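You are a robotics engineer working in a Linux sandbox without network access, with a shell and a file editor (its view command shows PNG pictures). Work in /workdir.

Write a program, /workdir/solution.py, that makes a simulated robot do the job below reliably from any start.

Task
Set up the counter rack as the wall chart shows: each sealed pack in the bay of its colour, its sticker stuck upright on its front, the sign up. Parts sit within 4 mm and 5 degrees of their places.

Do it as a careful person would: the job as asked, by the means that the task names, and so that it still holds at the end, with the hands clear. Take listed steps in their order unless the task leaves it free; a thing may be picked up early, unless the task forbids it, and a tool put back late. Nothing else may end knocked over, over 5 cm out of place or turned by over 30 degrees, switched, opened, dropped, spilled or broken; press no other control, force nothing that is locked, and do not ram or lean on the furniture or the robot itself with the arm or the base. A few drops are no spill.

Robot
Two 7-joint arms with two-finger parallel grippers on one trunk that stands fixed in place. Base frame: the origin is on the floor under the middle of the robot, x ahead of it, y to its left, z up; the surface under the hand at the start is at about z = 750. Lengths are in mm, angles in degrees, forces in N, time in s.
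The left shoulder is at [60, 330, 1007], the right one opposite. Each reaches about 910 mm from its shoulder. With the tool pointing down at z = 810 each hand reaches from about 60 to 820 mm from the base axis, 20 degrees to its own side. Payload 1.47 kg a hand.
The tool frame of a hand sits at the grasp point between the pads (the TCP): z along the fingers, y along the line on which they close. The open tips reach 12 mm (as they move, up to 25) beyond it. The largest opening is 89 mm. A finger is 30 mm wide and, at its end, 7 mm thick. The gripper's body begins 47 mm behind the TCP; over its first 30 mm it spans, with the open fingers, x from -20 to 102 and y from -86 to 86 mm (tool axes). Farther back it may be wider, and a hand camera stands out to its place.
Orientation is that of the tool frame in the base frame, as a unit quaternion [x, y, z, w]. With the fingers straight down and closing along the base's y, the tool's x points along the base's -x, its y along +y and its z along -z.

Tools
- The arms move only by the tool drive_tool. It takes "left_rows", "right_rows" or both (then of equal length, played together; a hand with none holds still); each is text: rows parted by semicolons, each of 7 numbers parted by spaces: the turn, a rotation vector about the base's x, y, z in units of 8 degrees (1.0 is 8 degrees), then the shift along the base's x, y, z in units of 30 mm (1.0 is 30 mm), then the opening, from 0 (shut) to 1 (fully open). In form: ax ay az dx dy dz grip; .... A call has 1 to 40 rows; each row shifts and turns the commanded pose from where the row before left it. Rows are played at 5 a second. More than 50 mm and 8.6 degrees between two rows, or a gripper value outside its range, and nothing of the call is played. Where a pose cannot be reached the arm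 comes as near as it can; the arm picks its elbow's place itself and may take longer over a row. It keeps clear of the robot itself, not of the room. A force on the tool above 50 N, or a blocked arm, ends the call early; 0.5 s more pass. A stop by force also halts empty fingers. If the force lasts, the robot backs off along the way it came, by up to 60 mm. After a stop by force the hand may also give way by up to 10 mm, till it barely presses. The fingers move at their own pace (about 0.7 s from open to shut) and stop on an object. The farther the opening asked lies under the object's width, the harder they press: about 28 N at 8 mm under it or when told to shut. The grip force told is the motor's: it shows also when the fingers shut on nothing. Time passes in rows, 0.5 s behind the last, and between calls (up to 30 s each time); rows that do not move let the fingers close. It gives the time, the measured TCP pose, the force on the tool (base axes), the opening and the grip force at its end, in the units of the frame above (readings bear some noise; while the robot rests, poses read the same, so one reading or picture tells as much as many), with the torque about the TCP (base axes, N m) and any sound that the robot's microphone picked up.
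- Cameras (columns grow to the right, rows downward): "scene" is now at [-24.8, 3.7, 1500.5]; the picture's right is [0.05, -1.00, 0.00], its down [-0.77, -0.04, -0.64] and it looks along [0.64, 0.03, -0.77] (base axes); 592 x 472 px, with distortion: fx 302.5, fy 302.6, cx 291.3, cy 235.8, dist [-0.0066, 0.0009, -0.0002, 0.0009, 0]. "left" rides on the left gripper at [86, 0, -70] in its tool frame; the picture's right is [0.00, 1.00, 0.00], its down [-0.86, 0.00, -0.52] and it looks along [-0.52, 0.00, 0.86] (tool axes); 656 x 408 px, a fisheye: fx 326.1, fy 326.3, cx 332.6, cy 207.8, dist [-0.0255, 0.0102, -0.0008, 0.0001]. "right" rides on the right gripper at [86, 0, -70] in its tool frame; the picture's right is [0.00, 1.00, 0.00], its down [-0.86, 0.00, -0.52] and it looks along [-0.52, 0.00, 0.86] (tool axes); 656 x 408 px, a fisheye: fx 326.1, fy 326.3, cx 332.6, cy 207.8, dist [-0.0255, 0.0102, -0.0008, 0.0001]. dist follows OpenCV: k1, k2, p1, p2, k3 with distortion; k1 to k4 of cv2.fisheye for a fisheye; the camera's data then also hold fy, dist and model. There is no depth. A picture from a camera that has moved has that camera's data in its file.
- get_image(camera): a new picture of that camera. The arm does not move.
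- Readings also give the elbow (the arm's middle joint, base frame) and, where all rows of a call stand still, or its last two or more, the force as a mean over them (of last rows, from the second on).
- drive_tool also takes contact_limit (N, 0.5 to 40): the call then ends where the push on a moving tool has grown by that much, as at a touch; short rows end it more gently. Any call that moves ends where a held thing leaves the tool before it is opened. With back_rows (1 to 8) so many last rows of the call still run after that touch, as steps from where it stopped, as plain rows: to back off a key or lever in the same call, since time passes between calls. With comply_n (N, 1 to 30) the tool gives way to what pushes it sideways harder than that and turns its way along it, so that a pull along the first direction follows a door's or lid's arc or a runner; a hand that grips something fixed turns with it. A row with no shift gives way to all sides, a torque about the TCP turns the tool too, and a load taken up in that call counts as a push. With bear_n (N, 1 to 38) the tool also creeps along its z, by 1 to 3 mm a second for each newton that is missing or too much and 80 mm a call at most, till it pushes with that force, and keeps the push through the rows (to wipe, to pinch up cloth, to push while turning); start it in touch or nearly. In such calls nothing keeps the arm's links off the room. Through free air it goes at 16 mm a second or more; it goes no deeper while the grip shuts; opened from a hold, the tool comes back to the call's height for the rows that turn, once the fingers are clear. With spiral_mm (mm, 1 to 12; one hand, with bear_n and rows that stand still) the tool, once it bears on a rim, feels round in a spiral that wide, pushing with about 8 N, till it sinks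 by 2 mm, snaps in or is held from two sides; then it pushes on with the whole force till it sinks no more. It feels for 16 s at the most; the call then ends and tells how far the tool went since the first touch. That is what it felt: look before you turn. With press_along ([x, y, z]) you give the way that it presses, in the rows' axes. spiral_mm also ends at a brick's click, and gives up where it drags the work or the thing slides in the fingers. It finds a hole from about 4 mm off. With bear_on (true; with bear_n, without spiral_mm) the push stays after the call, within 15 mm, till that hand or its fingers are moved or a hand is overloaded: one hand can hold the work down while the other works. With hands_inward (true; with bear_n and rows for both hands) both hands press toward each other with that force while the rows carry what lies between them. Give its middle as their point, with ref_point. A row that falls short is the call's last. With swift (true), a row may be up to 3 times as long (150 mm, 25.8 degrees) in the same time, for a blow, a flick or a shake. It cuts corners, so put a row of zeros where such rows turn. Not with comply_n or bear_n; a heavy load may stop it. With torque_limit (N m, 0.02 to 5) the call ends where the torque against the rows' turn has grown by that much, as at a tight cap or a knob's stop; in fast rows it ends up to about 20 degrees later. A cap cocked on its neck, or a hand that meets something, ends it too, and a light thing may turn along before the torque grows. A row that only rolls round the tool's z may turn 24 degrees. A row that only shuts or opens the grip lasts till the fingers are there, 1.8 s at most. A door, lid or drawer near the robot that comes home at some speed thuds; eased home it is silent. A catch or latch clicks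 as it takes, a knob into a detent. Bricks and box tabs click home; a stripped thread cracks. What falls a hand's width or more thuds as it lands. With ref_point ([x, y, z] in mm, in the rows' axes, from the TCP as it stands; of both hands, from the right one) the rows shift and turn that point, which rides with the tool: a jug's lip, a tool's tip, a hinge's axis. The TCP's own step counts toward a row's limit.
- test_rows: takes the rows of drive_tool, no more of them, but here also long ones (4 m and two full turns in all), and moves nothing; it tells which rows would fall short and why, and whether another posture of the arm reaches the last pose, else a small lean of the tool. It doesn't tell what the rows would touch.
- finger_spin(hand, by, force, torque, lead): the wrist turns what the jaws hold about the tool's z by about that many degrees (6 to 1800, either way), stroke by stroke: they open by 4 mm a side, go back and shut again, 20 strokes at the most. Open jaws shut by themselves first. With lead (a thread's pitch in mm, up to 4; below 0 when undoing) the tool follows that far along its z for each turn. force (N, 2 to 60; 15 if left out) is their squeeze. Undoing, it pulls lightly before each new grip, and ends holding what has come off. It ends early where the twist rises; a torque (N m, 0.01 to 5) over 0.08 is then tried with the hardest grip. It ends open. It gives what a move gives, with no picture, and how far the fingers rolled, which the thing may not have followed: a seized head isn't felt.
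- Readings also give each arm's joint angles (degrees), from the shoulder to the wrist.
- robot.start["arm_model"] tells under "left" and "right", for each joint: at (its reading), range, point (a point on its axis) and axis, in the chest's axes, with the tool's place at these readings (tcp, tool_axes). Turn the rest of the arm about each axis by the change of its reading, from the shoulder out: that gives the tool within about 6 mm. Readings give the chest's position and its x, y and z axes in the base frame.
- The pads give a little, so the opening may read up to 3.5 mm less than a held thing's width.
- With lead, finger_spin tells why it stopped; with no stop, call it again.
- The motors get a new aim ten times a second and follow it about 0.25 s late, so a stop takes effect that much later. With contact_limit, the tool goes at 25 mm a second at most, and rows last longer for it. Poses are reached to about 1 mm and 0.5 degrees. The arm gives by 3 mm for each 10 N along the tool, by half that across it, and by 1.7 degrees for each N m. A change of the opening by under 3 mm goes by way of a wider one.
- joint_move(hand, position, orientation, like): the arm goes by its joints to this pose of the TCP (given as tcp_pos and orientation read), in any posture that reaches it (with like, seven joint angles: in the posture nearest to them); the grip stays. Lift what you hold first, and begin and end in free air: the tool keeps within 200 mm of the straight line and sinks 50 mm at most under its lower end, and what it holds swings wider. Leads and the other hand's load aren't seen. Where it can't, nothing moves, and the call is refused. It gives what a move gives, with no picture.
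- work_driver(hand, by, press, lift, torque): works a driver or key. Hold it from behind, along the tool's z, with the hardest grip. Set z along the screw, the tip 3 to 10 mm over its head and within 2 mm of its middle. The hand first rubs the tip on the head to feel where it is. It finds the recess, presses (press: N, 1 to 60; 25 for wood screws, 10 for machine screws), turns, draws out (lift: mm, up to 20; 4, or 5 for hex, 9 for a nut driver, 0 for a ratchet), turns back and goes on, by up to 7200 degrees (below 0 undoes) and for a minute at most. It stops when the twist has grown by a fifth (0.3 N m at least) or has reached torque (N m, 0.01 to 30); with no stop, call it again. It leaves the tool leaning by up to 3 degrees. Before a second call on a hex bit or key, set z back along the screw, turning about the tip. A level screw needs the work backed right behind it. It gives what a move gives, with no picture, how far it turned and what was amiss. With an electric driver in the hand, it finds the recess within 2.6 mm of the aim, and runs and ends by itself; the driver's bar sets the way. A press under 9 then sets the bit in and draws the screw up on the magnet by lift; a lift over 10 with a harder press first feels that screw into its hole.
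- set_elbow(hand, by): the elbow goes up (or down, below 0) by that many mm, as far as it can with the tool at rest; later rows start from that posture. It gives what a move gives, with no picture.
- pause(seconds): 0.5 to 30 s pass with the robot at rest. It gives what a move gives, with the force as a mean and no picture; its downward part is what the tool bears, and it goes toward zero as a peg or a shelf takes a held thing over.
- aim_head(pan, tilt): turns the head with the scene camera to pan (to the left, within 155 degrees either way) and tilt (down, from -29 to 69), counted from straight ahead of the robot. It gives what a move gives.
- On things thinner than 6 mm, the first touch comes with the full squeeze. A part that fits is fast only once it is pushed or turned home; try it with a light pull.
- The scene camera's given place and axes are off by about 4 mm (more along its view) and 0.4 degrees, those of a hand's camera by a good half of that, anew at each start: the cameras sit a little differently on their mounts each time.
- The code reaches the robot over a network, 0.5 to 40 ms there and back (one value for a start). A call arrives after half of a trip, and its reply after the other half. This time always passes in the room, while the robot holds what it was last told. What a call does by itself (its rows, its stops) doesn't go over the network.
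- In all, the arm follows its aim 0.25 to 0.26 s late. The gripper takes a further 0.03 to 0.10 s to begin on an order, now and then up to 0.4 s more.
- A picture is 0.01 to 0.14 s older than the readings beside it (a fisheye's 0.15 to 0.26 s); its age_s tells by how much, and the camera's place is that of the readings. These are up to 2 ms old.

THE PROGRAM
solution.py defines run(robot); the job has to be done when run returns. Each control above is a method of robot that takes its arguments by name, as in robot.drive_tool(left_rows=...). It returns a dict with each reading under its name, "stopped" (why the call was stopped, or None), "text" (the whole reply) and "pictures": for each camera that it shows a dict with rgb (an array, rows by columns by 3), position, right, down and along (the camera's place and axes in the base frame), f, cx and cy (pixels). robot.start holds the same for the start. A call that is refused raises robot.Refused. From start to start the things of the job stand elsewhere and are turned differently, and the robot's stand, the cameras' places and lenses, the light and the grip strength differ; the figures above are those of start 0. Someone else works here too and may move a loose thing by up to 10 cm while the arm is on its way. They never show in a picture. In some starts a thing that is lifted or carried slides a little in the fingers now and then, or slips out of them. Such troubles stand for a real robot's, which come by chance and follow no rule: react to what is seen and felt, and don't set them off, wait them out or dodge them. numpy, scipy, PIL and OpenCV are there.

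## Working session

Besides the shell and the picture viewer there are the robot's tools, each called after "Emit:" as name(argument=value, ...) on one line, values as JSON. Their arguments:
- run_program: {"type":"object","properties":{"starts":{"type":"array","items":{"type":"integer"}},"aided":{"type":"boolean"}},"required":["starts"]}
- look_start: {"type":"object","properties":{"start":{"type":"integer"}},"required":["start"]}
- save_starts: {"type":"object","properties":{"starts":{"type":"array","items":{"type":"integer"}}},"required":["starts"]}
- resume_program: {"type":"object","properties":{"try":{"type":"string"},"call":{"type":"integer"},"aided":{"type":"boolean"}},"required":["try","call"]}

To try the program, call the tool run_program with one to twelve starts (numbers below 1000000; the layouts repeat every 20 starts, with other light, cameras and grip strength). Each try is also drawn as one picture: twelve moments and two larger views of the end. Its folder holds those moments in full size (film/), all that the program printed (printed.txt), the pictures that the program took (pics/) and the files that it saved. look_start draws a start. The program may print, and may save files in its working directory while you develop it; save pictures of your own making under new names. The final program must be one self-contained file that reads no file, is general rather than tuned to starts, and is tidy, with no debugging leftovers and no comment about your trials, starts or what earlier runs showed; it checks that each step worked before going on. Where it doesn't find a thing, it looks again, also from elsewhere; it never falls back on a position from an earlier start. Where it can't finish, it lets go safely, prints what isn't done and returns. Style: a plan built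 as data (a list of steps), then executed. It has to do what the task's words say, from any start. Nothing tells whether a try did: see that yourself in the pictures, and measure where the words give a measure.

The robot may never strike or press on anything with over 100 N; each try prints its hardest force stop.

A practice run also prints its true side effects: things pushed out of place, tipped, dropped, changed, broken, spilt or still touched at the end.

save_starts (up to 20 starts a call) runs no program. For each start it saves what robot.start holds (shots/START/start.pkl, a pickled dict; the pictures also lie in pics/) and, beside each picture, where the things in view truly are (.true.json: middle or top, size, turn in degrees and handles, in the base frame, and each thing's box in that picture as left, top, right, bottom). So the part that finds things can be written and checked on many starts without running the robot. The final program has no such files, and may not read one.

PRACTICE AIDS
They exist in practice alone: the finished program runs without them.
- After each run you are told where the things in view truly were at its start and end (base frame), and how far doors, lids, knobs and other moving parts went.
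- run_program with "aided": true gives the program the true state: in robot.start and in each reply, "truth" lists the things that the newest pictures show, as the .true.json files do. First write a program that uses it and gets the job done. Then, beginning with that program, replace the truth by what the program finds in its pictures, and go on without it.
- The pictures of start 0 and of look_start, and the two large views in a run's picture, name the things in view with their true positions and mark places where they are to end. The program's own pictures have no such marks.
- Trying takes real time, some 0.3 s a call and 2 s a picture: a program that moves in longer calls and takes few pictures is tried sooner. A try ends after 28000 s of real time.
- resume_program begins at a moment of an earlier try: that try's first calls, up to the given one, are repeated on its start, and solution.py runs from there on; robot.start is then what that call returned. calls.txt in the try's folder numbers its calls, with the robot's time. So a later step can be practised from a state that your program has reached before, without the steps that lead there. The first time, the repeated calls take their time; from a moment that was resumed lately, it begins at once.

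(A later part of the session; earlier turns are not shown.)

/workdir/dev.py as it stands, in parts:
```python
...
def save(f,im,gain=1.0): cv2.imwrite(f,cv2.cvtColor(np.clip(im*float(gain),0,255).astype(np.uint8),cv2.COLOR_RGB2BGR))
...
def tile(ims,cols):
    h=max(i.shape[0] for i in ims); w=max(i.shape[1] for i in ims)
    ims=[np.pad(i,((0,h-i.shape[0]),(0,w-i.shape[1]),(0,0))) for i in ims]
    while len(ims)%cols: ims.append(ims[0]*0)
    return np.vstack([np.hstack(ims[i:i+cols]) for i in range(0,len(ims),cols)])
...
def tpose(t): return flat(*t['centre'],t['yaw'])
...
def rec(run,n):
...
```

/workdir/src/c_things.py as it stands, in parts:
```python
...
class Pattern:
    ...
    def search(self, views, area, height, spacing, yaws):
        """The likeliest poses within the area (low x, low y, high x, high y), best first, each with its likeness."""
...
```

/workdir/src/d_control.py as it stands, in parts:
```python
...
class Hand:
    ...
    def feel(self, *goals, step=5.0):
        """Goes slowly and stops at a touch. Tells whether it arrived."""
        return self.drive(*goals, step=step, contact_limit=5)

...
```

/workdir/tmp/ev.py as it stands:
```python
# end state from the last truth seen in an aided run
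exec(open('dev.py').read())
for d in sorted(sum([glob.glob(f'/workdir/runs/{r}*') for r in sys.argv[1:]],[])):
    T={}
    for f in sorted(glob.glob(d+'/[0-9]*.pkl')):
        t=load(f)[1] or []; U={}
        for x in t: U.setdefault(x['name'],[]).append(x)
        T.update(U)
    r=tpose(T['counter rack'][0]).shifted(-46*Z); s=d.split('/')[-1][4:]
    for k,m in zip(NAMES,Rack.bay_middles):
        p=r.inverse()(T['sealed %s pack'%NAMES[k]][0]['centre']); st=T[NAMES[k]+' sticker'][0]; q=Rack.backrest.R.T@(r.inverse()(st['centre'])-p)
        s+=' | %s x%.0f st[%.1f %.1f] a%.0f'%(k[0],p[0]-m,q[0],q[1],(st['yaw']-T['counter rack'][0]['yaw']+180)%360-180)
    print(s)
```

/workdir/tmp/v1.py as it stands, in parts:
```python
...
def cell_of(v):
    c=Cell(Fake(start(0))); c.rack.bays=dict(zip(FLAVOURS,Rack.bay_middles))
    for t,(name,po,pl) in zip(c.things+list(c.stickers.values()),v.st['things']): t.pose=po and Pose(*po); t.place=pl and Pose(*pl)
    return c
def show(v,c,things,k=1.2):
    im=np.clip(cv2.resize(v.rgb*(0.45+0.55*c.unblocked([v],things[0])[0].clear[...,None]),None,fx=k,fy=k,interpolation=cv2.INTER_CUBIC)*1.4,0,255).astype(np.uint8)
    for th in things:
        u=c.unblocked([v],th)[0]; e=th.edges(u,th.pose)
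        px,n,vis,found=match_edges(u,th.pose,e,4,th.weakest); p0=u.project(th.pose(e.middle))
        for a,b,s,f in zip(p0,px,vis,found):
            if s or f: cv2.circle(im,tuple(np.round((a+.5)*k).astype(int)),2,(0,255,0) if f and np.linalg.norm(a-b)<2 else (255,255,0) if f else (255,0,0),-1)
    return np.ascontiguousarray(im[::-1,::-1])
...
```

Emit:
run_program(starts=[80,81,82,83,84,85,86,87,88,89], aided=true)

```text
start 80: the program ran to its end; ended at 707 s after 355 calls; force stops 0; side effects: none; picture: runs/031_start80/film.png
truly, at the start (base frame, mm): counter rack middle [601.0, 83.0, 796.0], turned -91.0 degrees; sealed tart pack middle [560.0, 411.0, 763.0], turned -176.0 degrees; tart sticker middle [621.0, -212.0, 805.0], turned -85.0 degrees; sealed pillow biscuit pack middle [483.0, 229.0, 763.0], turned -173.0 degrees; pillow biscuit sticker middle [629.0, -312.0, 805.0], turned -85.0 degrees; sealed berry biscuit pack middle [459.0, 392.0, 763.0], turned 175.0 degrees; berry biscuit sticker middle [617.0, -162.0, 805.0], turned -85.0 degrees; sealed matcha biscuit pack middle [644.0, 352.0, 763.0], turned 177.0 degrees; matcha biscuit sticker middle [625.0, -262.0, 805.0], turned -85.0 degrees; sign post middle [445.0, 56.0, 757.0], turned -131.0 degrees; sign post middle [497.0, 17.0, 757.0], turned -143.0 degrees; shop sign middle [507.0, -229.0, 776.0], turned -94.0 degrees; blue marker pen middle [747.0, -688.0, 822.0], turned -57.0 degrees; mesh pen holder middle [720.0, -716.0, 796.0], turned -86.0 degrees; blue marker cap middle [747.0, -704.0, 768.0], turned -57.0 degrees; weighing bowl middle [770.0, 370.0, 784.0], turned -90.0 degrees
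truly, at the end (base frame, mm): counter rack middle [602.0, 83.0, 796.0], turned -91.0 degrees; sealed tart pack middle [600.0, 202.0, 824.0], turned -91.0 degrees; tart sticker middle [589.0, 202.0, 831.0], turned -91.0 degrees; sealed pillow biscuit pack middle [599.0, 122.0, 824.0], turned -91.0 degrees; pillow biscuit sticker middle [588.0, 124.0, 832.0], turned -91.0 degrees; sealed berry biscuit pack middle [597.0, 43.0, 824.0], turned -91.0 degrees; berry biscuit sticker middle [586.0, 43.0, 831.0], turned -91.0 degrees; sealed matcha biscuit pack middle [595.0, -36.0, 824.0], turned -91.0 degrees; matcha biscuit sticker middle [584.0, -36.0, 831.0], turned -91.0 degrees; sign post middle [649.0, 202.0, 847.0], turned -92.0 degrees; sign post middle [644.0, -38.0, 847.0], turned 89.0 degrees; shop sign middle [646.0, 82.0, 940.0], turned 89.0 degrees

start 81: the program ran to its end; ended at 818 s after 433 calls; force stops 0; side effects: none; picture: runs/031_start81/film.png
truly, at the start (base frame, mm): counter rack middle [515.0, 51.0, 796.0], turned -87.0 degrees; sealed tart pack middle [461.0, 412.0, 763.0], turned -175.0 degrees; tart sticker middle [477.0, -229.0, 805.0], turned -82.0 degrees; sealed pillow biscuit pack middle [357.0, 243.0, 763.0], turned -175.0 degrees; pillow biscuit sticker middle [491.0, -328.0, 805.0], turned -82.0 degrees; sealed berry biscuit pack middle [364.0, 408.0, 763.0], turned 20.0 degrees; berry biscuit sticker middle [470.0, -179.0, 805.0], turned -82.0 degrees; sealed matcha biscuit pack middle [548.0, 329.0, 763.0], turned 177.0 degrees; matcha biscuit sticker middle [484.0, -278.0, 805.0], turned -82.0 degrees; sign post middle [369.0, 18.0, 757.0], turned -132.0 degrees; sign post middle [409.0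, 81.0, 757.0], turned -135.0 degrees; shop sign middle [374.0, -226.0, 776.0], turned -85.0 degrees; weighing bowl middle [670.0, 370.0, 784.0], turned -90.0 degrees; sticker stand middle [481.0, -253.0, 780.0], turned -82.0 degrees; tongs middle [650.0, 26.0, 765.0], turned -84.0 degrees; pillow biscuit middle [758.0, 146.0, 759.0], turned 30.0 degrees
truly, at the end (base frame, mm): counter rack middle [516.0, 51.0, 796.0], turned -87.0 degrees; sealed tart pack middle [505.0, 171.0, 824.0], turned -87.0 degrees; tart sticker middle [493.0, 170.0, 831.0], turned -86.0 degrees; sealed pillow biscuit pack middle [509.0, 90.0, 824.0], turned -87.0 degrees; pillow biscuit sticker middle [498.0, 89.0, 831.0], turned -87.0 degrees; sealed berry biscuit pack middle [514.0, 11.0, 824.0], turned -87.0 degrees; berry biscuit sticker middle [502.0, 10.0, 830.0], turned -86.0 degrees; sealed matcha biscuit pack middle [519.0, -68.0, 824.0], turned -87.0 degrees; matcha biscuit sticker middle [508.0, -69.0, 831.0], turned -87.0 degrees; sign post middle [554.0, 174.0, 847.0], turned -87.0 degrees; sign post middle [567.0, -66.0, 847.0], turned 93.0 degrees; shop sign middle [560.0, 55.0, 940.0], turned 93.0 degrees; blue marker pen middle [647.0, -688.0, 822.0], turned -57.0 degrees; mesh pen holder middle [620.0, -716.0, 796.0], turned -86.0 degrees

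start 82: the program ran to its end; ended at 692 s after 359 calls; force stops 0; side effects: none; picture: runs/031_start82/film.png
truly, at the start (base frame, mm): counter rack middle [576.0, 125.0, 796.0], turned -88.0 degrees; sealed tart pack middle [516.0, 441.0, 763.0], turned -179.0 degrees; tart sticker middle [563.0, -195.0, 805.0], turned -97.0 degrees; sealed pillow biscuit pack middle [454.0, 294.0, 763.0], turned -180.0 degrees; pillow biscuit sticker middle [551.0, -294.0, 805.0], turned -97.0 degrees; sealed berry biscuit pack middle [424.0, 449.0, 763.0], turned 171.0 degrees; berry biscuit sticker middle [569.0, -145.0, 805.0], turned -97.0 degrees; sealed matcha biscuit pack middle [598.0, 403.0, 763.0], turned 178.0 degrees; matcha biscuit sticker middle [557.0, -244.0, 805.0], turned -97.0 degrees; sign post middle [385.0, 109.0, 757.0], turned -142.0 degrees; sign post middle [476.0, 121.0, 757.0], turned -134.0 degrees; shop sign middle [423.0, -123.0, 776.0], turned -104.0 degrees; sticker stand middle [560.0, -220.0, 780.0], turned -97.0 degrees; mix label middle [685.0, -130.0, 750.0], turned -78.0 degrees; tart label middle [735.0, -115.0, 750.0], turned -98.0 degrees; tongs middle [700.0, 75.0, 765.0], turned -84.0 degrees
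truly, at the end (base frame, mm): counter rack middle [576.0, 125.0, 796.0], turned -88.0 degrees; sealed tart pack middle [568.0, 245.0, 824.0], turned -88.0 degrees; tart sticker middle [556.0, 246.0, 831.0], turned -88.0 degrees; sealed pillow biscuit pack middle [571.0, 164.0, 824.0], turned -88.0 degrees; pillow biscuit sticker middle [559.0, 163.0, 831.0], turned -88.0 degrees; sealed berry biscuit pack middle [574.0, 86.0, 824.0], turned -88.0 degrees; berry biscuit sticker middle [563.0, 85.0, 831.0], turned -88.0 degrees; sealed matcha biscuit pack middle [577.0, 5.0, 824.0], turned -88.0 degrees; matcha biscuit sticker middle [565.0, 4.0, 830.0], turned -88.0 degrees; sign post middle [616.0, 246.0, 847.0], turned -88.0 degrees; sign post middle [626.0, 7.0, 847.0], turned 92.0 degrees; shop sign middle [621.0, 127.0, 940.0], turned 92.0 degrees; blue marker pen middle [697.0, -638.0, 822.0], turned -57.0 degrees

start 83: the program ran to its end; ended at 680 s after 354 calls; force stops 0; side effects: none; picture: runs/031_start83/film.png
truly, at the start (base frame, mm): counter rack middle [534.0, 38.0, 796.0], turned -89.0 degrees; sealed tart pack middle [469.0, 370.0, 763.0], turned -176.0 degrees; tart sticker middle [500.0, -260.0, 805.0], turned -108.0 degrees; sealed pillow biscuit pack middle [371.0, 193.0, 763.0], turned 60.0 degrees; pillow biscuit sticker middle [469.0, -355.0, 805.0], turned -108.0 degrees; sealed berry biscuit pack middle [355.0, 370.0, 763.0], turned 12.0 degrees; berry biscuit sticker middle [515.0, -213.0, 805.0], turned -108.0 degrees; sealed matcha biscuit pack middle [548.0, 303.0, 763.0], turned 178.0 degrees; matcha biscuit sticker middle [484.0, -308.0, 805.0], turned -108.0 degrees; sign post middle [344.0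, -41.0, 757.0], turned -116.0 degrees; sign post middle [414.0, -13.0, 757.0], turned -122.0 degrees; shop sign middle [389.0, -290.0, 776.0], turned -97.0 degrees; sticker stand middle [492.0, -284.0, 780.0], turned -108.0 degrees; mix label middle [635.0, -230.0, 750.0], turned -78.0 degrees
truly, at the end (base frame, mm): counter rack middle [535.0, 38.0, 796.0], turned -89.0 degrees; sealed tart pack middle [529.0, 159.0, 824.0], turned -89.0 degrees; tart sticker middle [518.0, 158.0, 830.0], turned -89.0 degrees; sealed pillow biscuit pack middle [530.0, 78.0, 824.0], turned -89.0 degrees; pillow biscuit sticker middle [519.0, 78.0, 830.0], turned -89.0 degrees; sealed berry biscuit pack middle [532.0, -1.0, 824.0], turned -89.0 degrees; berry biscuit sticker middle [520.0, -2.0, 830.0], turned -89.0 degrees; sealed matcha biscuit pack middle [533.0, -82.0, 824.0], turned -89.0 degrees; matcha biscuit sticker middle [521.0, -84.0, 831.0], turned -89.0 degrees; sign post middle [581.0, -81.0, 847.0], turned 91.0 degrees; sign post middle [578.0, 159.0, 847.0], turned -89.0 degrees; shop sign middle [579.0, 38.0, 940.0], turned 91.0 degrees; blue marker pen middle [647.0, -738.0, 822.0], turned -57.0 degrees; sticker stand middle [492.0, -284.0, 780.0], turned -108.0 degrees

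start 84: the program ran to its end; ended at 804 s after 406 calls; force stops 0; side effects: none; picture: runs/031_start84/film.png
truly, at the start (base frame, mm): counter rack middle [676.0, 18.0, 796.0], turned -89.0 degrees; sealed tart pack middle [613.0, 355.0, 763.0], turned -180.0 degrees; tart sticker middle [699.0, -254.0, 805.0], turned -88.0 degrees; sealed pillow biscuit pack middle [538.0, 181.0, 763.0], turned -153.0 degrees; pillow biscuit sticker middle [703.0, -354.0, 805.0], turned -88.0 degrees; sealed berry biscuit pack middle [539.0, 370.0, 763.0], turned -180.0 degrees; berry biscuit sticker middle [698.0, -205.0, 805.0], turned -88.0 degrees; sealed matcha biscuit pack middle [693.0, 311.0, 763.0], turned -8.0 degrees; matcha biscuit sticker middle [701.0, -304.0, 805.0], turned -88.0 degrees; sign post middle [504.0, 12.0, 757.0], turned -120.0 degrees; sign post middle [566.0, 14.0, 757.0], turned -130.0 degrees; shop sign middle [627.0, -302.0, 776.0], turned -89.0 degrees
truly, at the end (base frame, mm): counter rack middle [676.0, 18.0, 796.0], turned -89.0 degrees; sealed tart pack middle [670.0, 139.0, 824.0], turned -89.0 degrees; tart sticker middle [659.0, 139.0, 831.0], turned -89.0 degrees; sealed pillow biscuit pack middle [672.0, 57.0, 824.0], turned -89.0 degrees; pillow biscuit sticker middle [661.0, 56.0, 831.0], turned -88.0 degrees; sealed berry biscuit pack middle [673.0, -22.0, 824.0], turned -89.0 degrees; berry biscuit sticker middle [661.0, -23.0, 830.0], turned -87.0 degrees; sealed matcha biscuit pack middle [675.0, -101.0, 824.0], turned -89.0 degrees; matcha biscuit sticker middle [662.0, -101.0, 829.0], turned -89.0 degrees; sign post middle [719.0, 139.0, 847.0], turned -89.0 degrees; sign post middle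 [724.0, -101.0, 847.0], turned -89.0 degrees; shop sign middle [721.0, 18.0, 940.0], turned -89.0 degrees

start 85: the program ran to its end; ended at 753 s after 390 calls; force stops 0; side effects: none; picture: runs/031_start85/film.png
truly, at the start (base frame, mm): counter rack middle [574.0, -42.0, 796.0], turned -93.0 degrees; sealed tart pack middle [505.0, 312.0, 763.0], turned -167.0 degrees; tart sticker middle [567.0, -321.0, 805.0], turned -109.0 degrees; sealed pillow biscuit pack middle [430.0, 144.0, 763.0], turned 15.0 degrees; pillow biscuit sticker middle [534.0, -416.0, 805.0], turned -109.0 degrees; sealed berry biscuit pack middle [414.0, 303.0, 763.0], turned -177.0 degrees; berry biscuit sticker middle [583.0, -274.0, 805.0], turned -109.0 degrees; sealed matcha biscuit pack middle [598.0, 253.0, 763.0], turned 178.0 degrees; matcha biscuit sticker middle [550.0, -369.0, 805.0], turned -109.0 degrees; sign post middle [398.0, -51.0, 757.0], turned -119.0 degrees; sign post middle [468.0, -49.0, 757.0], turned -125.0 degrees; shop sign middle [435.0, -297.0, 776.0], turned -95.0 degrees; sticker stand middle [559.0, -345.0, 780.0], turned -109.0 degrees; mix label middle [685.0, -280.0, 750.0], turned -78.0 degrees; tongs middle [700.0, -75.0, 765.0], turned -84.0 degrees
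truly, at the end (base frame, mm): counter rack middle [575.0, -42.0, 796.0], turned -93.0 degrees; sealed tart pack middle [578.0, 78.0, 824.0], turned -93.0 degrees; tart sticker middle [566.0, 78.0, 831.0], turned -93.0 degrees; sealed pillow biscuit pack middle [573.0, -3.0, 824.0], turned -93.0 degrees; pillow biscuit sticker middle [562.0, -2.0, 831.0], turned -93.0 degrees; sealed berry biscuit pack middle [569.0, -80.0, 824.0], turned -93.0 degrees; berry biscuit sticker middle [557.0, -79.0, 830.0], turned -93.0 degrees; sealed matcha biscuit pack middle [564.0, -161.0, 824.0], turned -93.0 degrees; matcha biscuit sticker middle [552.0, -161.0, 830.0], turned -93.0 degrees; sign post middle [613.0, -164.0, 847.0], turned 87.0 degrees; sign post middle [626.0, 76.0, 847.0], turned -93.0 degrees; shop sign middle [621.0, -44.0, 940.0], turned 87.0 degrees; sticker stand middle [558.0, -345.0, 780.0], turned -109.0 degrees

start 86: the program ran to its end; ended at 712 s after 377 calls; force stops 0; side effects: none; picture: runs/031_start86/film.png
truly, at the start (base frame, mm): counter rack middle [671.0, -26.0, 796.0], turned -93.0 degrees; sealed tart pack middle [609.0, 282.0, 763.0], turned -178.0 degrees; tart sticker middle [616.0, -336.0, 805.0], turned -79.0 degrees; sealed pillow biscuit pack middle [529.0, 127.0, 763.0], turned -172.0 degrees; pillow biscuit sticker middle [635.0, -434.0, 805.0], turned -79.0 degrees; sealed berry biscuit pack middle [517.0, 297.0, 763.0], turned -174.0 degrees; berry biscuit sticker middle [607.0, -287.0, 805.0], turned -79.0 degrees; sealed matcha biscuit pack middle [691.0, 296.0, 763.0], turned 175.0 degrees; matcha biscuit sticker middle [626.0, -385.0, 805.0], turned -79.0 degrees; sign post middle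 [492.0, -83.0, 757.0], turned -134.0 degrees; sign post middle [564.0, -42.0, 757.0], turned -133.0 degrees; shop sign middle [515.0, -322.0, 776.0], turned -99.0 degrees; sticker stand middle [621.0, -361.0, 780.0], turned -79.0 degrees; mix label middle [785.0, -280.0, 750.0], turned -78.0 degrees; backing paper middle [785.0, -280.0, 750.0], turned -78.0 degrees; tart label middle [835.0, -265.0, 750.0], turned -98.0 degrees
truly, at the end (base frame, mm): counter rack middle [671.0, -26.0, 796.0], turned -93.0 degrees; sealed tart pack middle [674.0, 94.0, 824.0], turned -93.0 degrees; tart sticker middle [663.0, 94.0, 831.0], turned -93.0 degrees; sealed pillow biscuit pack middle [670.0, 14.0, 824.0], turned -93.0 degrees; pillow biscuit sticker middle [659.0, 16.0, 831.0], turned -92.0 degrees; sealed berry biscuit pack middle [666.0, -66.0, 824.0], turned -93.0 degrees; berry biscuit sticker middle [654.0, -65.0, 830.0], turned -92.0 degrees; sealed matcha biscuit pack middle [661.0, -146.0, 824.0], turned -93.0 degrees; matcha biscuit sticker middle [650.0, -148.0, 831.0], turned -93.0 degrees; sign post middle [723.0, 91.0, 847.0], turned 87.0 degrees; sign post middle [710.0, -149.0, 847.0], turned 87.0 degrees; shop sign middle [717.0, -28.0, 940.0], turned 87.0 degrees

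start 87: the program ran to its end; ended at 673 s after 354 calls; force stops 0; side effects: none; picture: runs/031_start87/film.png
truly, at the start (base frame, mm): counter rack middle [628.0, -66.0, 796.0], turned -92.0 degrees; sealed tart pack middle [539.0, 254.0, 763.0], turned 174.0 degrees; tart sticker middle [668.0, -371.0, 805.0], turned -90.0 degrees; sealed pillow biscuit pack middle [482.0, 109.0, 763.0], turned 125.0 degrees; pillow biscuit sticker middle [668.0, -471.0, 805.0], turned -90.0 degrees; sealed berry biscuit pack middle [451.0, 254.0, 763.0], turned -178.0 degrees; berry biscuit sticker middle [669.0, -321.0, 805.0], turned -90.0 degrees; sealed matcha biscuit pack middle [647.0, 232.0, 763.0], turned 180.0 degrees; matcha biscuit sticker middle [668.0, -421.0, 805.0], turned -90.0 degrees; sign post middle [458.0, -147.0, 757.0], turned -132.0 degrees; sign post middle [517.0, -62.0, 757.0], turned -123.0 degrees; shop sign middle [539.0, -393.0, 776.0], turned -84.0 degrees
truly, at the end (base frame, mm): counter rack middle [629.0, -66.0, 796.0], turned -92.0 degrees; sealed tart pack middle [630.0, 57.0, 824.0], turned -92.0 degrees; tart sticker middle [618.0, 54.0, 830.0], turned -93.0 degrees; sealed pillow biscuit pack middle [627.0, -27.0, 824.0], turned -92.0 degrees; pillow biscuit sticker middle [615.0, -27.0, 830.0], turned -93.0 degrees; sealed berry biscuit pack middle [623.0, -107.0, 824.0], turned -92.0 degrees; berry biscuit sticker middle [612.0, -106.0, 831.0], turned -92.0 degrees; sealed matcha biscuit pack middle [620.0, -186.0, 824.0], turned -92.0 degrees; matcha biscuit sticker middle [608.0, -186.0, 830.0], turned -92.0 degrees; sign post middle [669.0, -188.0, 847.0], turned 87.0 degrees; sign post middle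 [679.0, 52.0, 847.0], turned -93.0 degrees; shop sign middle [673.0, -69.0, 940.0], turned 88.0 degrees

start 88: the program ran to its end; ended at 764 s after 393 calls; force stops 0; side effects: none; picture: runs/031_start88/film.png
truly, at the start (base frame, mm): counter rack middle [613.0, -59.0, 796.0], turned -80.0 degrees; sealed tart pack middle [555.0, 292.0, 763.0], turned 179.0 degrees; tart sticker middle [618.0, -331.0, 805.0], turned -126.0 degrees; sealed pillow biscuit pack middle [474.0, 142.0, 763.0], turned 177.0 degrees; pillow biscuit sticker middle [559.0, -412.0, 805.0], turned -126.0 degrees; sealed berry biscuit pack middle [462.0, 292.0, 763.0], turned 166.0 degrees; berry biscuit sticker middle [647.0, -291.0, 805.0], turned -126.0 degrees; sealed matcha biscuit pack middle [641.0, 209.0, 763.0], turned -179.0 degrees; matcha biscuit sticker middle [588.0, -372.0, 805.0], turned -126.0 degrees; sign post middle [430.0, -39.0, 757.0], turned -114.0 degrees; sign post middle [477.0, -18.0, 757.0], turned -116.0 degrees; shop sign middle [452.0, -318.0, 776.0], turned -81.0 degrees; sticker stand middle [603.0, -352.0, 780.0], turned -126.0 degrees; weighing bowl middle [770.0, 270.0, 784.0], turned -90.0 degrees; tongs middle [750.0, -75.0, 765.0], turned -84.0 degrees
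truly, at the end (base frame, mm): counter rack middle [614.0, -59.0, 796.0], turned -80.0 degrees; sealed tart pack middle [590.0, 58.0, 824.0], turned -80.0 degrees; tart sticker middle [579.0, 56.0, 831.0], turned -81.0 degrees; sealed pillow biscuit pack middle [603.0, -20.0, 824.0], turned -80.0 degrees; pillow biscuit sticker middle [592.0, -20.0, 830.0], turned -79.0 degrees; sealed berry biscuit pack middle [617.0, -98.0, 824.0], turned -80.0 degrees; berry biscuit sticker middle [606.0, -101.0, 831.0], turned -80.0 degrees; sealed matcha biscuit pack middle [630.0, -175.0, 824.0], turned -80.0 degrees; matcha biscuit sticker middle [618.0, -179.0, 830.0], turned -80.0 degrees; sign post middle [638.0, 67.0, 847.0], turned -80.0 degrees; sign post middle [678.0, -170.0, 847.0], turned -170.0 degrees; shop sign middle [658.0, -51.0, 940.0], turned 100.0 degrees

start 89: the program ran to its end; ended at 703 s after 374 calls; force stops 0; side effects: none; picture: runs/031_start89/film.png
truly, at the start (base frame, mm): counter rack middle [565.0, -1.0, 796.0], turned -82.0 degrees; sealed tart pack middle [516.0, 318.0, 763.0], turned 178.0 degrees; tart sticker middle [532.0, -318.0, 805.0], turned -67.0 degrees; sealed pillow biscuit pack middle [436.0, 141.0, 763.0], turned -175.0 degrees; pillow biscuit sticker middle [571.0, -410.0, 805.0], turned -67.0 degrees; sealed berry biscuit pack middle [425.0, 274.0, 763.0], turned -177.0 degrees; berry biscuit sticker middle [513.0, -272.0, 805.0], turned -67.0 degrees; sealed matcha biscuit pack middle [592.0, 279.0, 763.0], turned -179.0 degrees; matcha biscuit sticker middle [552.0, -364.0, 805.0], turned -67.0 degrees; sign post middle [386.0, -19.0, 757.0], turned -139.0 degrees; sign post middle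 [430.0, -40.0, 757.0], turned -113.0 degrees; shop sign middle [439.0, -293.0, 776.0], turned -90.0 degrees; weighing bowl middle [720.0, 270.0, 784.0], turned -90.0 degrees; tongs middle [700.0, -74.0, 765.0], turned -84.0 degrees; sticker stand middle [542.0, -341.0, 780.0], turned -67.0 degrees
truly, at the end (base frame, mm): counter rack middle [565.0, -1.0, 796.0], turned -82.0 degrees; sealed tart pack middle [545.0, 117.0, 824.0], turned -82.0 degrees; tart sticker middle [534.0, 115.0, 830.0], turned -82.0 degrees; sealed pillow biscuit pack middle [556.0, 38.0, 824.0], turned -82.0 degrees; pillow biscuit sticker middle [545.0, 38.0, 832.0], turned -83.0 degrees; sealed berry biscuit pack middle [567.0, -42.0, 824.0], turned -82.0 degrees; berry biscuit sticker middle [555.0, -43.0, 830.0], turned -82.0 degrees; sealed matcha biscuit pack middle [577.0, -120.0, 824.0], turned -82.0 degrees; matcha biscuit sticker middle [565.0, -123.0, 829.0], turned -82.0 degrees; sign post middle [626.0, -114.0, 847.0], turned 98.0 degrees; sign post middle [594.0, 124.0, 847.0], turned -83.0 degrees; shop sign middle [610.0, 5.0, 940.0], turned -82.0 degrees; sticker stand middle [542.0, -341.0, 780.0], turned -67.0 degrees
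```

```bash
cd /workdir && ./py tmp/ev.py 031; grep "TROUBLE\|CRASH\|sits .* off\|Not done" runs/031*/log.txt -H | cut -c10-130; OMP_NUM_THREADS=1 python3 tmp/st.py 031 | cut -c1-150; grep -c "insert/feel.*TOUCH" runs/031*/log.txt | tr '\n' ' ' | sed 's/runs.031_start//g;s/.log.txt//g'; grep -h "insert/draw_out" runs/031*/log.txt | wc -l
```

```text
start80 | t x1 st[0.2 0.6] a0 | p x1 st[-1.8 1.4] a0 | b x0 st[0.2 0.6] a0 | m x-1 st[0.2 0.6] a0
start81 | t x-0 st[0.4 0.0] a1 | p x1 st[0.4 0.5] a0 | b x-0 st[0.4 -0.8] a1 | m x-1 st[0.4 0.5] a0
start82 | t x-0 st[-1.4 0.1] a0 | p x1 st[0.6 0.0] a0 | b x-1 st[0.6 0.5] a0 | m x-0 st[0.6 -0.8] a0
start83 | t x-1 st[0.8 -0.3] a0 | p x-0 st[-0.2 -0.3] a0 | b x-1 st[0.8 -0.8] a0 | m x-0 st[1.8 0.0] a0
start84 | t x-1 st[-0.2 0.6] a0 | p x1 st[0.8 0.6] a1 | b x-0 st[0.8 -0.8] a2 | m x-1 st[-0.2 -2.2] a0
start85 | t x0 st[0.6 0.1] a0 | p x1 st[-0.4 0.5] a0 | b x-2 st[-0.4 -0.8] a0 | m x-1 st[0.6 -0.8] a0
start86 | t x0 st[0.6 0.6] a0 | p x0 st[-1.4 0.5] a1 | b x0 st[-0.4 -0.8] a1 | m x0 st[2.6 0.6] a0
start87 | t x-3 st[3.4 -0.7] a-1 | p x1 st[0.4 -0.8] a-1 | b x1 st[-0.6 0.5] a0 | m x0 st[0.4 -0.8] a0
start88 | t x1 st[0.1 0.5] a-1 | p x-0 st[-1.9 -0.2] a1 | b x-1 st[1.0 0.4] a0 | m x-3 st[1.9 -1.1] a0
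start89 | t x0 st[0.4 -0.4] a0 | p x0 st[-1.5 1.5] a-1 | b x1 st[-0.7 -0.8] a0 | m x-0 st[1.3 -1.8] a0
start81/log.txt:E TROUBLE the left hand didn't arrive (stopped in row 9 (left hand): the held thing left the tool; the co
start81/log.txt:E TROUBLE the right hand didn't arrive (stopped in row 10 (right hand): the held thing left the tool; the
start84/log.txt:E TROUBLE the fingers didn't get round the post
start85/log.txt:E TROUBLE the right hand didn't arrive (stopped in row 9 (right hand): the held thing left the tool; the 
start88/log.txt:E TROUBLE the left hand didn't arrive (stopped in row 9 (left hand): the held thing left the tool; the co
between pack  lies_between_fingers n 40 F0 fit 0.73/0.94 err 1.0/2.1@88#96 gap 0.4/0.8 ang 0.1/0.4
between post  lies_between_fingers n 23 F1 fit 0.00/1.00 err 1.1/61.6@84#280 gap 0.3/1.1 ang 0.1/0.2
between sign  lies_between_fingers n 12 F0 fit 0.93/0.96 err 1.6/16.6@81#381 gap 0.2/0.9 ang 0.0/0.1
liner sticker  find_on_liner       n 40 F0 fit 0.89/1.00 merit 0.74/0.86 err 1.3/2.3@81#157
recog pack  drag                   n 12 F0 fit 0.82/1.00 merit 0.48/0.59 err 1.2/2.1@85#96
recog pack  hover                  n 52 F0 fit 0.80/0.99 merit 0.45/0.62 err 1.1/2.3@89#109
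recog post  drag                   n  4 F0 fit 1.00/1.00 merit 0.75/0.77 err 1.1/1.8@81#335
recog post  hover                  n 30 F0 fit 0.82/1.00 merit 0.42/0.60 err 1.1/6.7@87#90
recog post  survey                 n  4 F1 fit 0.00/0.98 merit 0.00/0.69 err 0.9/61.6@84#294
recog rack pack measure            n 80 F0 fit 0.72/0.90 merit 0.38/0.59 err 0.9/1.9@87#51
recog rack pack sits_right         n 54 F0 fit 0.71/0.93 merit 0.46/0.70 err 0.9/2.4@87#62
recog rack post measure            n 42 F0 fit 0.73/0.84 merit 0.36/0.55 err 1.6/3.2@87#303
recog rack post sits_right         n 21 F0 fit 0.73/0.82 merit 0.34/0.49 err 1.4/3.2@87#315
recog rack sign measure            n 20 F0 fit 0.72/0.85 merit 0.53/0.63 err 1.5/3.4@87#336
recog rack sign sits_right         n 10 F0 fit 0.73/0.86 merit 0.49/0.61 err 1.4/3.3@87#348
recog rack stk check               n 40 F0 fit 0.88/0.98 merit 0.48/0.59 err 0.8/2.8@87#151
recog rack stk measure             n 40 F0 fit 0.86/0.97 merit 0.48/0.55 err 0.8/3.2@87#136
recog sign  hover                  n 13 F1 fit 0.39/0.89 merit 0.26/0.58 err 1.8/16.6@81#376
recog stand  find_on_liner         n 40 F1 fit 0.45/1.00 merit 0.28/0.78 err 0.9/13.2@84#139
refit pack  measure                n 80 F0 fit 0.64/0.88 err 1.0/2.0@81#109
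refit pack  sits_right             n 54 F0 fit 0.76/1.00 err 1.6/16.3@84#34
refit post  measure                n 42 F0 fit 0.76/0.86 err 1.1/3.3@82#277
refit post  sits_right             n 21 F0 fit 0.78/0.91 err 1.1/5.5@84#361
refit sign  measure                n 20 F0 fit 0.71/0.92 err 1.3/5.5@84#388
refit sign  sits_right             n 10 F0 fit 0.88/0.94 err 1.2/2.0@80#350
sits pack  sits_right              n 40 F0 fit 0.89/1.00 gap 0.9/2.6 ang 0.8/4.9
sits post  sits_right              n 20 F0 fit 0.78/0.94 gap 1.1/2.9 ang 0.4/2.8
sits sign  sits_right              n 10 F0 fit 0.88/0.94 gap 0.9/2.0 ang 0.3/0.7
spot sticker  check                n 40 F0 fit 1.00/1.00 merit 0.68/0.84 err 1.0/2.1@87#247
spot sticker  measure              n 40 F0 fit 1.00/1.00 merit 0.58/0.79 err 1.2/2.7@80#168
80:3 81:2 82:2 83:3 84:2 85:3 86:3 87:2 88:2 89:3 1
```

```bash
cd /workdir && grep -B3 "TROUBLE.*held thing" runs/031*/log.txt -h | grep "between\|carry_out" | cut -c1-110; sed -n '/#355 /,/#392 /p' runs/031_start81/log.txt | grep -v "go \|swing\|pic \|E recog \(b\|t\|p\|m\|sticker\)" | cut -c1-170; sed -n '/#30 /,/#42 /p' runs/031_start84/log.txt | cut -c1-170
```

```text
E between post True fit 1.00 [0.3 0.1] err [-0.5 -1.   0. ] y47.9 t0/90
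  #277 drive l carry_out/install [387   5 858] F [1.4, 0.5, 0.9] w 0.0 STOP stopped in row 9 (left hand): the 
E between sign True fit 0.96 [0.2 0. ] err [-16.5  -1.4   0. ] y-0.3 t0/0
  #383 drive r carry_out/install [ 401 -188  876] F [-0.2, 0.5, 1.2] w 0.0 STOP stopped in row 10 (right hand)
E between sign True fit 0.93 [0.4 0.1] err [-0.2 -0.   0. ] y-0.6 t0/0
  #336 drive r carry_out/install [ 456 -259  874] F [-0.1, -0.2, -0.3] w 0.2 STOP stopped in row 9 (right hand
E between post True fit 0.97 [0.3 0. ] err [ 0.4 -0.   0. ] y26.9 t0/90
  #258 drive l carry_out/install [500 -58 870] F [1.5, -0.3, 1.1] w 0.0 STOP stopped in row 9 (left hand): the
  #355 drive r install/insert/feel [567 -85 959] F [0.4, -0.3, -0.2] w 14.0  
E refit post fit 1.00 moved [-0.3 -0.  -0.8] [ 0.1 -0.9 -0. ] err [-0.4  0.4  0.4] y-16.5 t89/1 was [-0.1  0.4  1.2] y42.9 t90/1
E recog rack True fit 0.85 like 0.64 moved [0.1 0. ] err [-0.1 -0.4  0. ] y0.3 t0/0
  #360 drive r install/insert/feel [568 -87 915] F [1.2, 1.3, -0.7] w 14.0 STOP stopped in row 15 (right hand): TOUCH 
  #361 drive r install/let_go/grip [568 -88 915] F [0.3, 0.2, 0.1] w 30.3  
  #362 drive r let_go/back_off [ 570 -125  954] F [-1.2, -0.1, -0.4] w 30.3  
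E recog rack True fit 0.84 like 0.61 moved [0. 0.] err [-0.1 -0.4  0. ] y0.3 t0/0
E refit post fit 1.00 moved [0.5 0.4 0.4] [ 0.   0.4 -0.2] err [0.5 0.9 0.5] y28.2 t90/0 was [-0.   0.5  0.1] y-89.7 t90/0
E sits post True fit 1.00 [0.8 0.4]
E >> put up the sign
E plan ('sign', 'right', 'lean 45', 25)
E recog sign False fit 0.39 like 0.67 moved [0. 0.] err [ 1.4 -7.4  0. ] y-1.2 t0/0
E find sign True [ 377. -242.] err [-16.5  -1.3   0. ] y-0.3 t0/0
E plan ('sign', 'right', 'lean 45', 25)
E recog sign True fit 0.89 like 0.73 moved [0.1 0. ] err [-16.5  -1.4   0. ] y-0.3 t0/0
  #378 drive r install/grasp [ 376 -225  851] F [0.7, 0.1, -1.0] w 42.4  
  #379 drive r install/grasp/feel [ 375 -224  791] F [0.1, 1.1, -1.0] w 42.4  
E between sign True fit 0.96 [0.2 0. ] err [-16.5  -1.4   0. ] y-0.3 t0/0
  #382 drive r install/grasp/grip [ 375 -224  791] F [0.7, 0.1, 0.3] w 23.1  
  #383 drive r carry_out/install [ 401 -188  876] F [-0.2, 0.5, 1.2] w 0.0 STOP stopped in row 10 (right hand): the held thing left the tool 
E TROUBLE the right hand didn't arrive (stopped in row 10 (right hand): the held thing left the tool; the commanded pose is now the measured one)
E >> put up the sign: the right hand didn't arrive (stopped in row 10 (right hand): the held thing left the tool; the commanded pose is now the measured one)
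E recog rack True fit 0.66 like 0.72 moved [0.2 0. ] err [-0.  -0.3  0. ] y0.3 t0/0
E find rack False False err [-0.  -0.3  0. ] y0.3 t0/0
E recog rack True fit 0.66 like 0.72 moved [0. 0.] err [-0.  -0.3  0. ] y0.3 t0/0
E find sign True [ 381. -226.] err [ 0.7 -2.3  0. ] y0.4 t0/0
E plan ('sign', 'right', 'lean 45', 25)
E recog sign True fit 1.00 like 0.66 moved [2.  0.1] err [ 2.  -0.8  0. ] y0.3 t0/0
  #404 drive r install/grasp [ 375 -208  851] F [0.5, 0.5, -0.7] w 42.2  
  #405 drive r install/grasp/feel [ 374 -208  791] F [-0.2, 0.9, -0.3] w 42.2  
E between sign True fit 0.93 [0.1 0. ] err [ 2.  -0.8  0. ] y0.3 t0/0
  #408 drive r install/grasp/grip [ 374 -208  791] F [1.5, 0.2, -0.6] w 23.1  
  #409 drive r carry_out/install [561  36 999] F [-0.6, 0.5, -0.8] w 23.1  
E refit sign fit 0.95 moved [-1.1  0.5 -0.2] [-0.1  0.   0.1] err [ 0.9  0.3 -0.5] y0.1 t0/0 was [ 2.  -0.2 -0.3] y0.1 t0/0
E recog rack True fit 0.86 like 0.74 moved [0.3 0. ] err [-0.4 -0.2  0. ] y0.3 t0/0
  #417 drive r install/insert/feel [561  35 982] F [-0.2, 1.0, -1.3] w 23.1  
E refit sign fit 0.86 moved [-0.1  0.4 -0.1] [-0.1 -0.1  0.1] err [ 0.3  0.5 -0.8] y0.3 t0/0 was [ 0.4  0.1 -0.6] y0.2 t0/0
E recog rack True fit 0.83 like 0.75 moved [0.1 0. ] err [-0.4 -0.2  0. ] y0.3 t0/0
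  #422 drive r install/insert/feel [562  35 956] F [0.6, 0.2, 1.9] w 23.1  
  #423 drive r install/let_go/grip [562  35 956] F [0.9, -0.1, -0.9] w 44.9  
  #424 drive r let_go/back_off [562  -5 994] F [-0.6, 0.1, -0.5] w 44.9  
E recog rack True fit 0.78 like 0.67 moved [0.1 0. ] err [-0.3 -0.1  0. ] y0.3 t0/0
E refit sign fit 0.89 moved [-0.4  0.4 -0.8] [-0.   0.1  0. ] err [ 0.8  1.2 -0.8] y0.3 t0/0 was [ 1.1  0.7 -0. ] y0.3 t0/0
E sits sign True fit 0.89 [1.  0.1]
E >> take the hands clear
E END clock 818.4 calls 433 real 1612 cpu 98 {'test_rows': 51, 'drive_tool': 965, 'pause': 120, 'get_image': 192, 'joint_move': 167}
  #30 drive l install/insert/feel [658  57 836] F [1.0, 0.3, 3.7] w 55.7  
  #31 drive l install/let_go/grip [658  57 836] F [0.6, -0.3, -0.6] w 63.9  
  #32 drive l let_go/back_off [629  56 882] F [1.0, -0.3, 0.3] w 63.9  
  #34 pic l sits_right/look
E recog rack True fit 0.95 like 0.74 moved [0.3 0.1] err [0.7 0.2 0. ] y0.3 t0/0
E refit pillow pack fit 0.82 moved [ 0.2 16.  -2.1] [-4.1  0.   0.1] err [ 0.1 16.2 -1.5] y0.3 t56/60 was [-0.2 -0.  -0.5] y0.3 t60/60
  #35 drive l install/sits_right [621  58 940] F [-0.8, -0.1, -0.9] w 63.9  
  #37 pic l sits_right/look
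E recog rack True fit 0.97 like 0.80 moved [0.1 0. ] err [0.8 0.3 0. ] y0.3 t0/0
E refit pillow pack fit 0.98 moved [ 0.3  0.2 -1.7] [-2.7  0.  -0.1] err [ 0.2  0.3 -2.2] y0.3 t57/60 was [-0.1 -0.  -0.5] y0.3 t60/60
E sits pillow pack True fit 0.98 [1.7 2.7]
E >> seat the second pack
E plan None
E drag berry pack left [-15. -26.   0.]
  #39 drive l hover/go [535 383 870] F [-0.2, -0.2, -0.1] w 0.0  
  #41 pic l drag/hover/look
E recog berry pack True fit 1.00 like 0.74 moved [2.7 0.2] err [ 1.  -0.9  0. ] y0.4 t0/0
  #42 drive l approach/drag/feel [538 387 804] F [0.0, -0.5, 0.5] w 0.0  
```

```bash
cd /workdir && grep -n "E \(find\|recog\) sign" runs/031_start81/log.txt | head -8 | cut -c1-120; grep "E \(find\|recog\) sign" runs/031*/log.txt runs/030*/log.txt | grep -v "err ?" | python3 -c "
import sys,re
for l in sys.stdin:
    e=[float(x) for x in re.search(r'err \[(.*?)\]',l).group(1).split()]
    if max(map(abs,e))>4: print(l[5:140].strip())
"; cat > tmp/v3.py <<'EOF'
__name__='x'; exec(open('tmp/v1.py').read())
ims=[]
for run,n in [a.split(':') for a in sys.argv[2:]]:
    v=rec(run,int(n)); c=cell_of(v); th=getattr(c,sys.argv[1]); ims.append(show(v,c,[th],1.0))
save('tmp/o.png',tile(ims,2))
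EOF
grep "pic r" runs/031_start81/log.txt | grep "#37\|#3 " ; ./py tmp/v3.py sign 031_start81:373 031_start81:376
```

```text
12:E find sign True [ 376. -225.] err [ 0.7 -2.   0. ] y0.1 t0/0
331:E recog sign True fit 0.57 like 0.66 moved [5.4 1.3] err [ 1.4 -7.4  0. ] y-1.2 t0/0
332:E find sign False False err [ 1.4 -7.4  0. ] y-1.2 t0/0
418:E recog sign False fit 0.39 like 0.67 moved [0. 0.] err [ 1.4 -7.4  0. ] y-1.2 t0/0
419:E find sign True [ 377. -242.] err [-16.5  -1.3   0. ] y-0.3 t0/0
423:E recog sign True fit 0.89 like 0.73 moved [0.1 0. ] err [-16.5  -1.4   0. ] y-0.3 t0/0
446:E find sign True [ 381. -226.] err [ 0.7 -2.3  0. ] y0.4 t0/0
450:E recog sign True fit 1.00 like 0.66 moved [2.  0.1] err [ 2.  -0.8  0. ] y0.3 t0/0
031_start81/log.txt:E recog sign True fit 0.57 like 0.66 moved [5.4 1.3] err [ 1.4 -7.4  0. ] y-1.2 t0/0
031_start81/log.txt:E find sign False False err [ 1.4 -7.4  0. ] y-1.2 t0/0
031_start81/log.txt:E recog sign False fit 0.39 like 0.67 moved [0. 0.] err [ 1.4 -7.4  0. ] y-1.2 t0/0
031_start81/log.txt:E find sign True [ 377. -242.] err [-16.5  -1.3   0. ] y-0.3 t0/0
031_start81/log.txt:E recog sign True fit 0.89 like 0.73 moved [0.1 0. ] err [-16.5  -1.4   0. ] y-0.3 t0/0
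030_start61/log.txt:E find sign True [ 378. -202.] err [23.8 -5.8  0. ] y-1.2 t0/0
030_start61/log.txt:E recog sign True fit 0.64 like 0.77 moved [14.4  0.8] err [10.8  0.2  0. ] y-0.4 t0/0
030_start61/log.txt:E find sign False False err [10.8  0.2  0. ] y-0.4 t0/0
030_start61/log.txt:E recog sign True fit 0.94 like 0.71 moved [0.5 0. ] err [10.8  0.7  0. ] y-0.4 t0/0
  #372 pic r approach/hover/look
  #376 pic r approach/hover/lookTraceback (most recent call last):
  File "/workdir/tmp/v3.py", line 4, in <module>
    v=rec(run,int(n)); c=cell_of(v); th=getattr(c,sys.argv[1]); ims.append(show(v,c,[th],1.0))
  File "<string>", line 80, in rec
  File "<string>", line 4, in load
FileNotFoundError: [Errno 2] No such file or directory: '/workdir/runs/031_start81/373.pkl'
```

View /workdir/tmp/o.png

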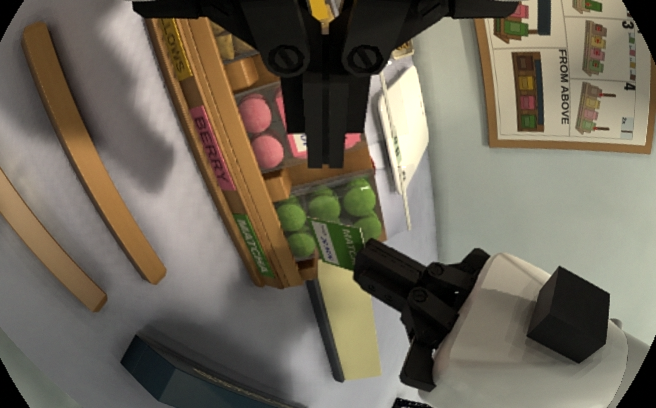

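```bash
cd /workdir && sed -n 328,331p runs/031_start81/log.txt | grep pic; n=$(grep "pic l" runs/031_start81/log.txt | head -2 | tail -1); grep -m3 " pic " runs/030_start61/log.txt; grep -m1 -B12 "E find sign" runs/030_start61/log.txt | head -0; ./py tmp/v3.py sign 031_start81:376 030_start61:$(grep "pic r approach/hover" runs/030_start61/log.txt | tail -1 | grep -o "[0-9]*" | head -1) 030_start61:$(grep -m1 "pic r" runs/030_start61/log.txt | grep -o "[0-9]*" | head -1)
```

```text
  #4 pic r carry_out/survey/look
  #9 pic l carry_out/survey/look
  #13 pic l carry_out/survey/lookTraceback (most recent call last):
  File "/workdir/tmp/v3.py", line 4, in <module>
    v=rec(run,int(n)); c=cell_of(v); th=getattr(c,sys.argv[1]); ims.append(show(v,c,[th],1.0))
                                                                           ~~~~^^^^^^^^^^^^^^
  File "<string>", line 10, in show
  File "/workdir/src/e_cell.py", line 46, in unblocked
    points, alike = thing.pose(0.7 * skin_of(thing.shape, 30)), self.rack.solids() if thing in self.posts else []
                    ~~~~~~~~~~^^^^^^^^^^^^^^^^^^^^^^^^^^^^^^^^
TypeError: 'NoneType' object is not callable
```

View /workdir/tmp/o.png

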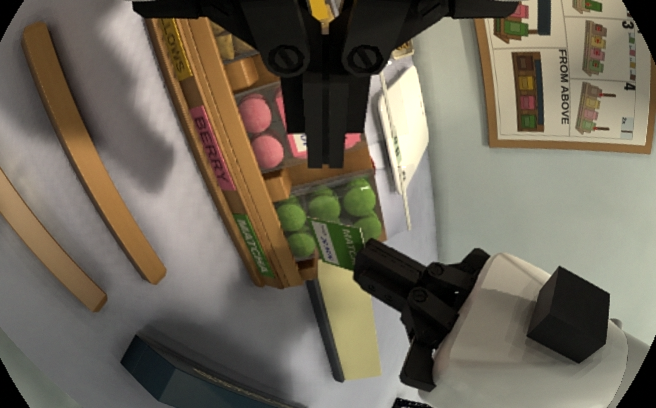

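```bash
cd /workdir && cat > tmp/v3.py <<'EOF'
__name__='x'; exec(open('tmp/v1.py').read())
ims=[]
for run,n in [a.split(':') for a in sys.argv[2:]]:
    v=rec(run,int(n)); c=cell_of(v); th=getattr(c,sys.argv[1])
    if not th.pose: th.pose=tpose(v.T['shop sign'][0])
    ims.append(show(v,c,[th],1.0))
save('tmp/o.png',tile(ims,2))
EOF
./py tmp/v3.py sign 031_start81:376 030_start61:4 && echo ok
```

```text
ok
```

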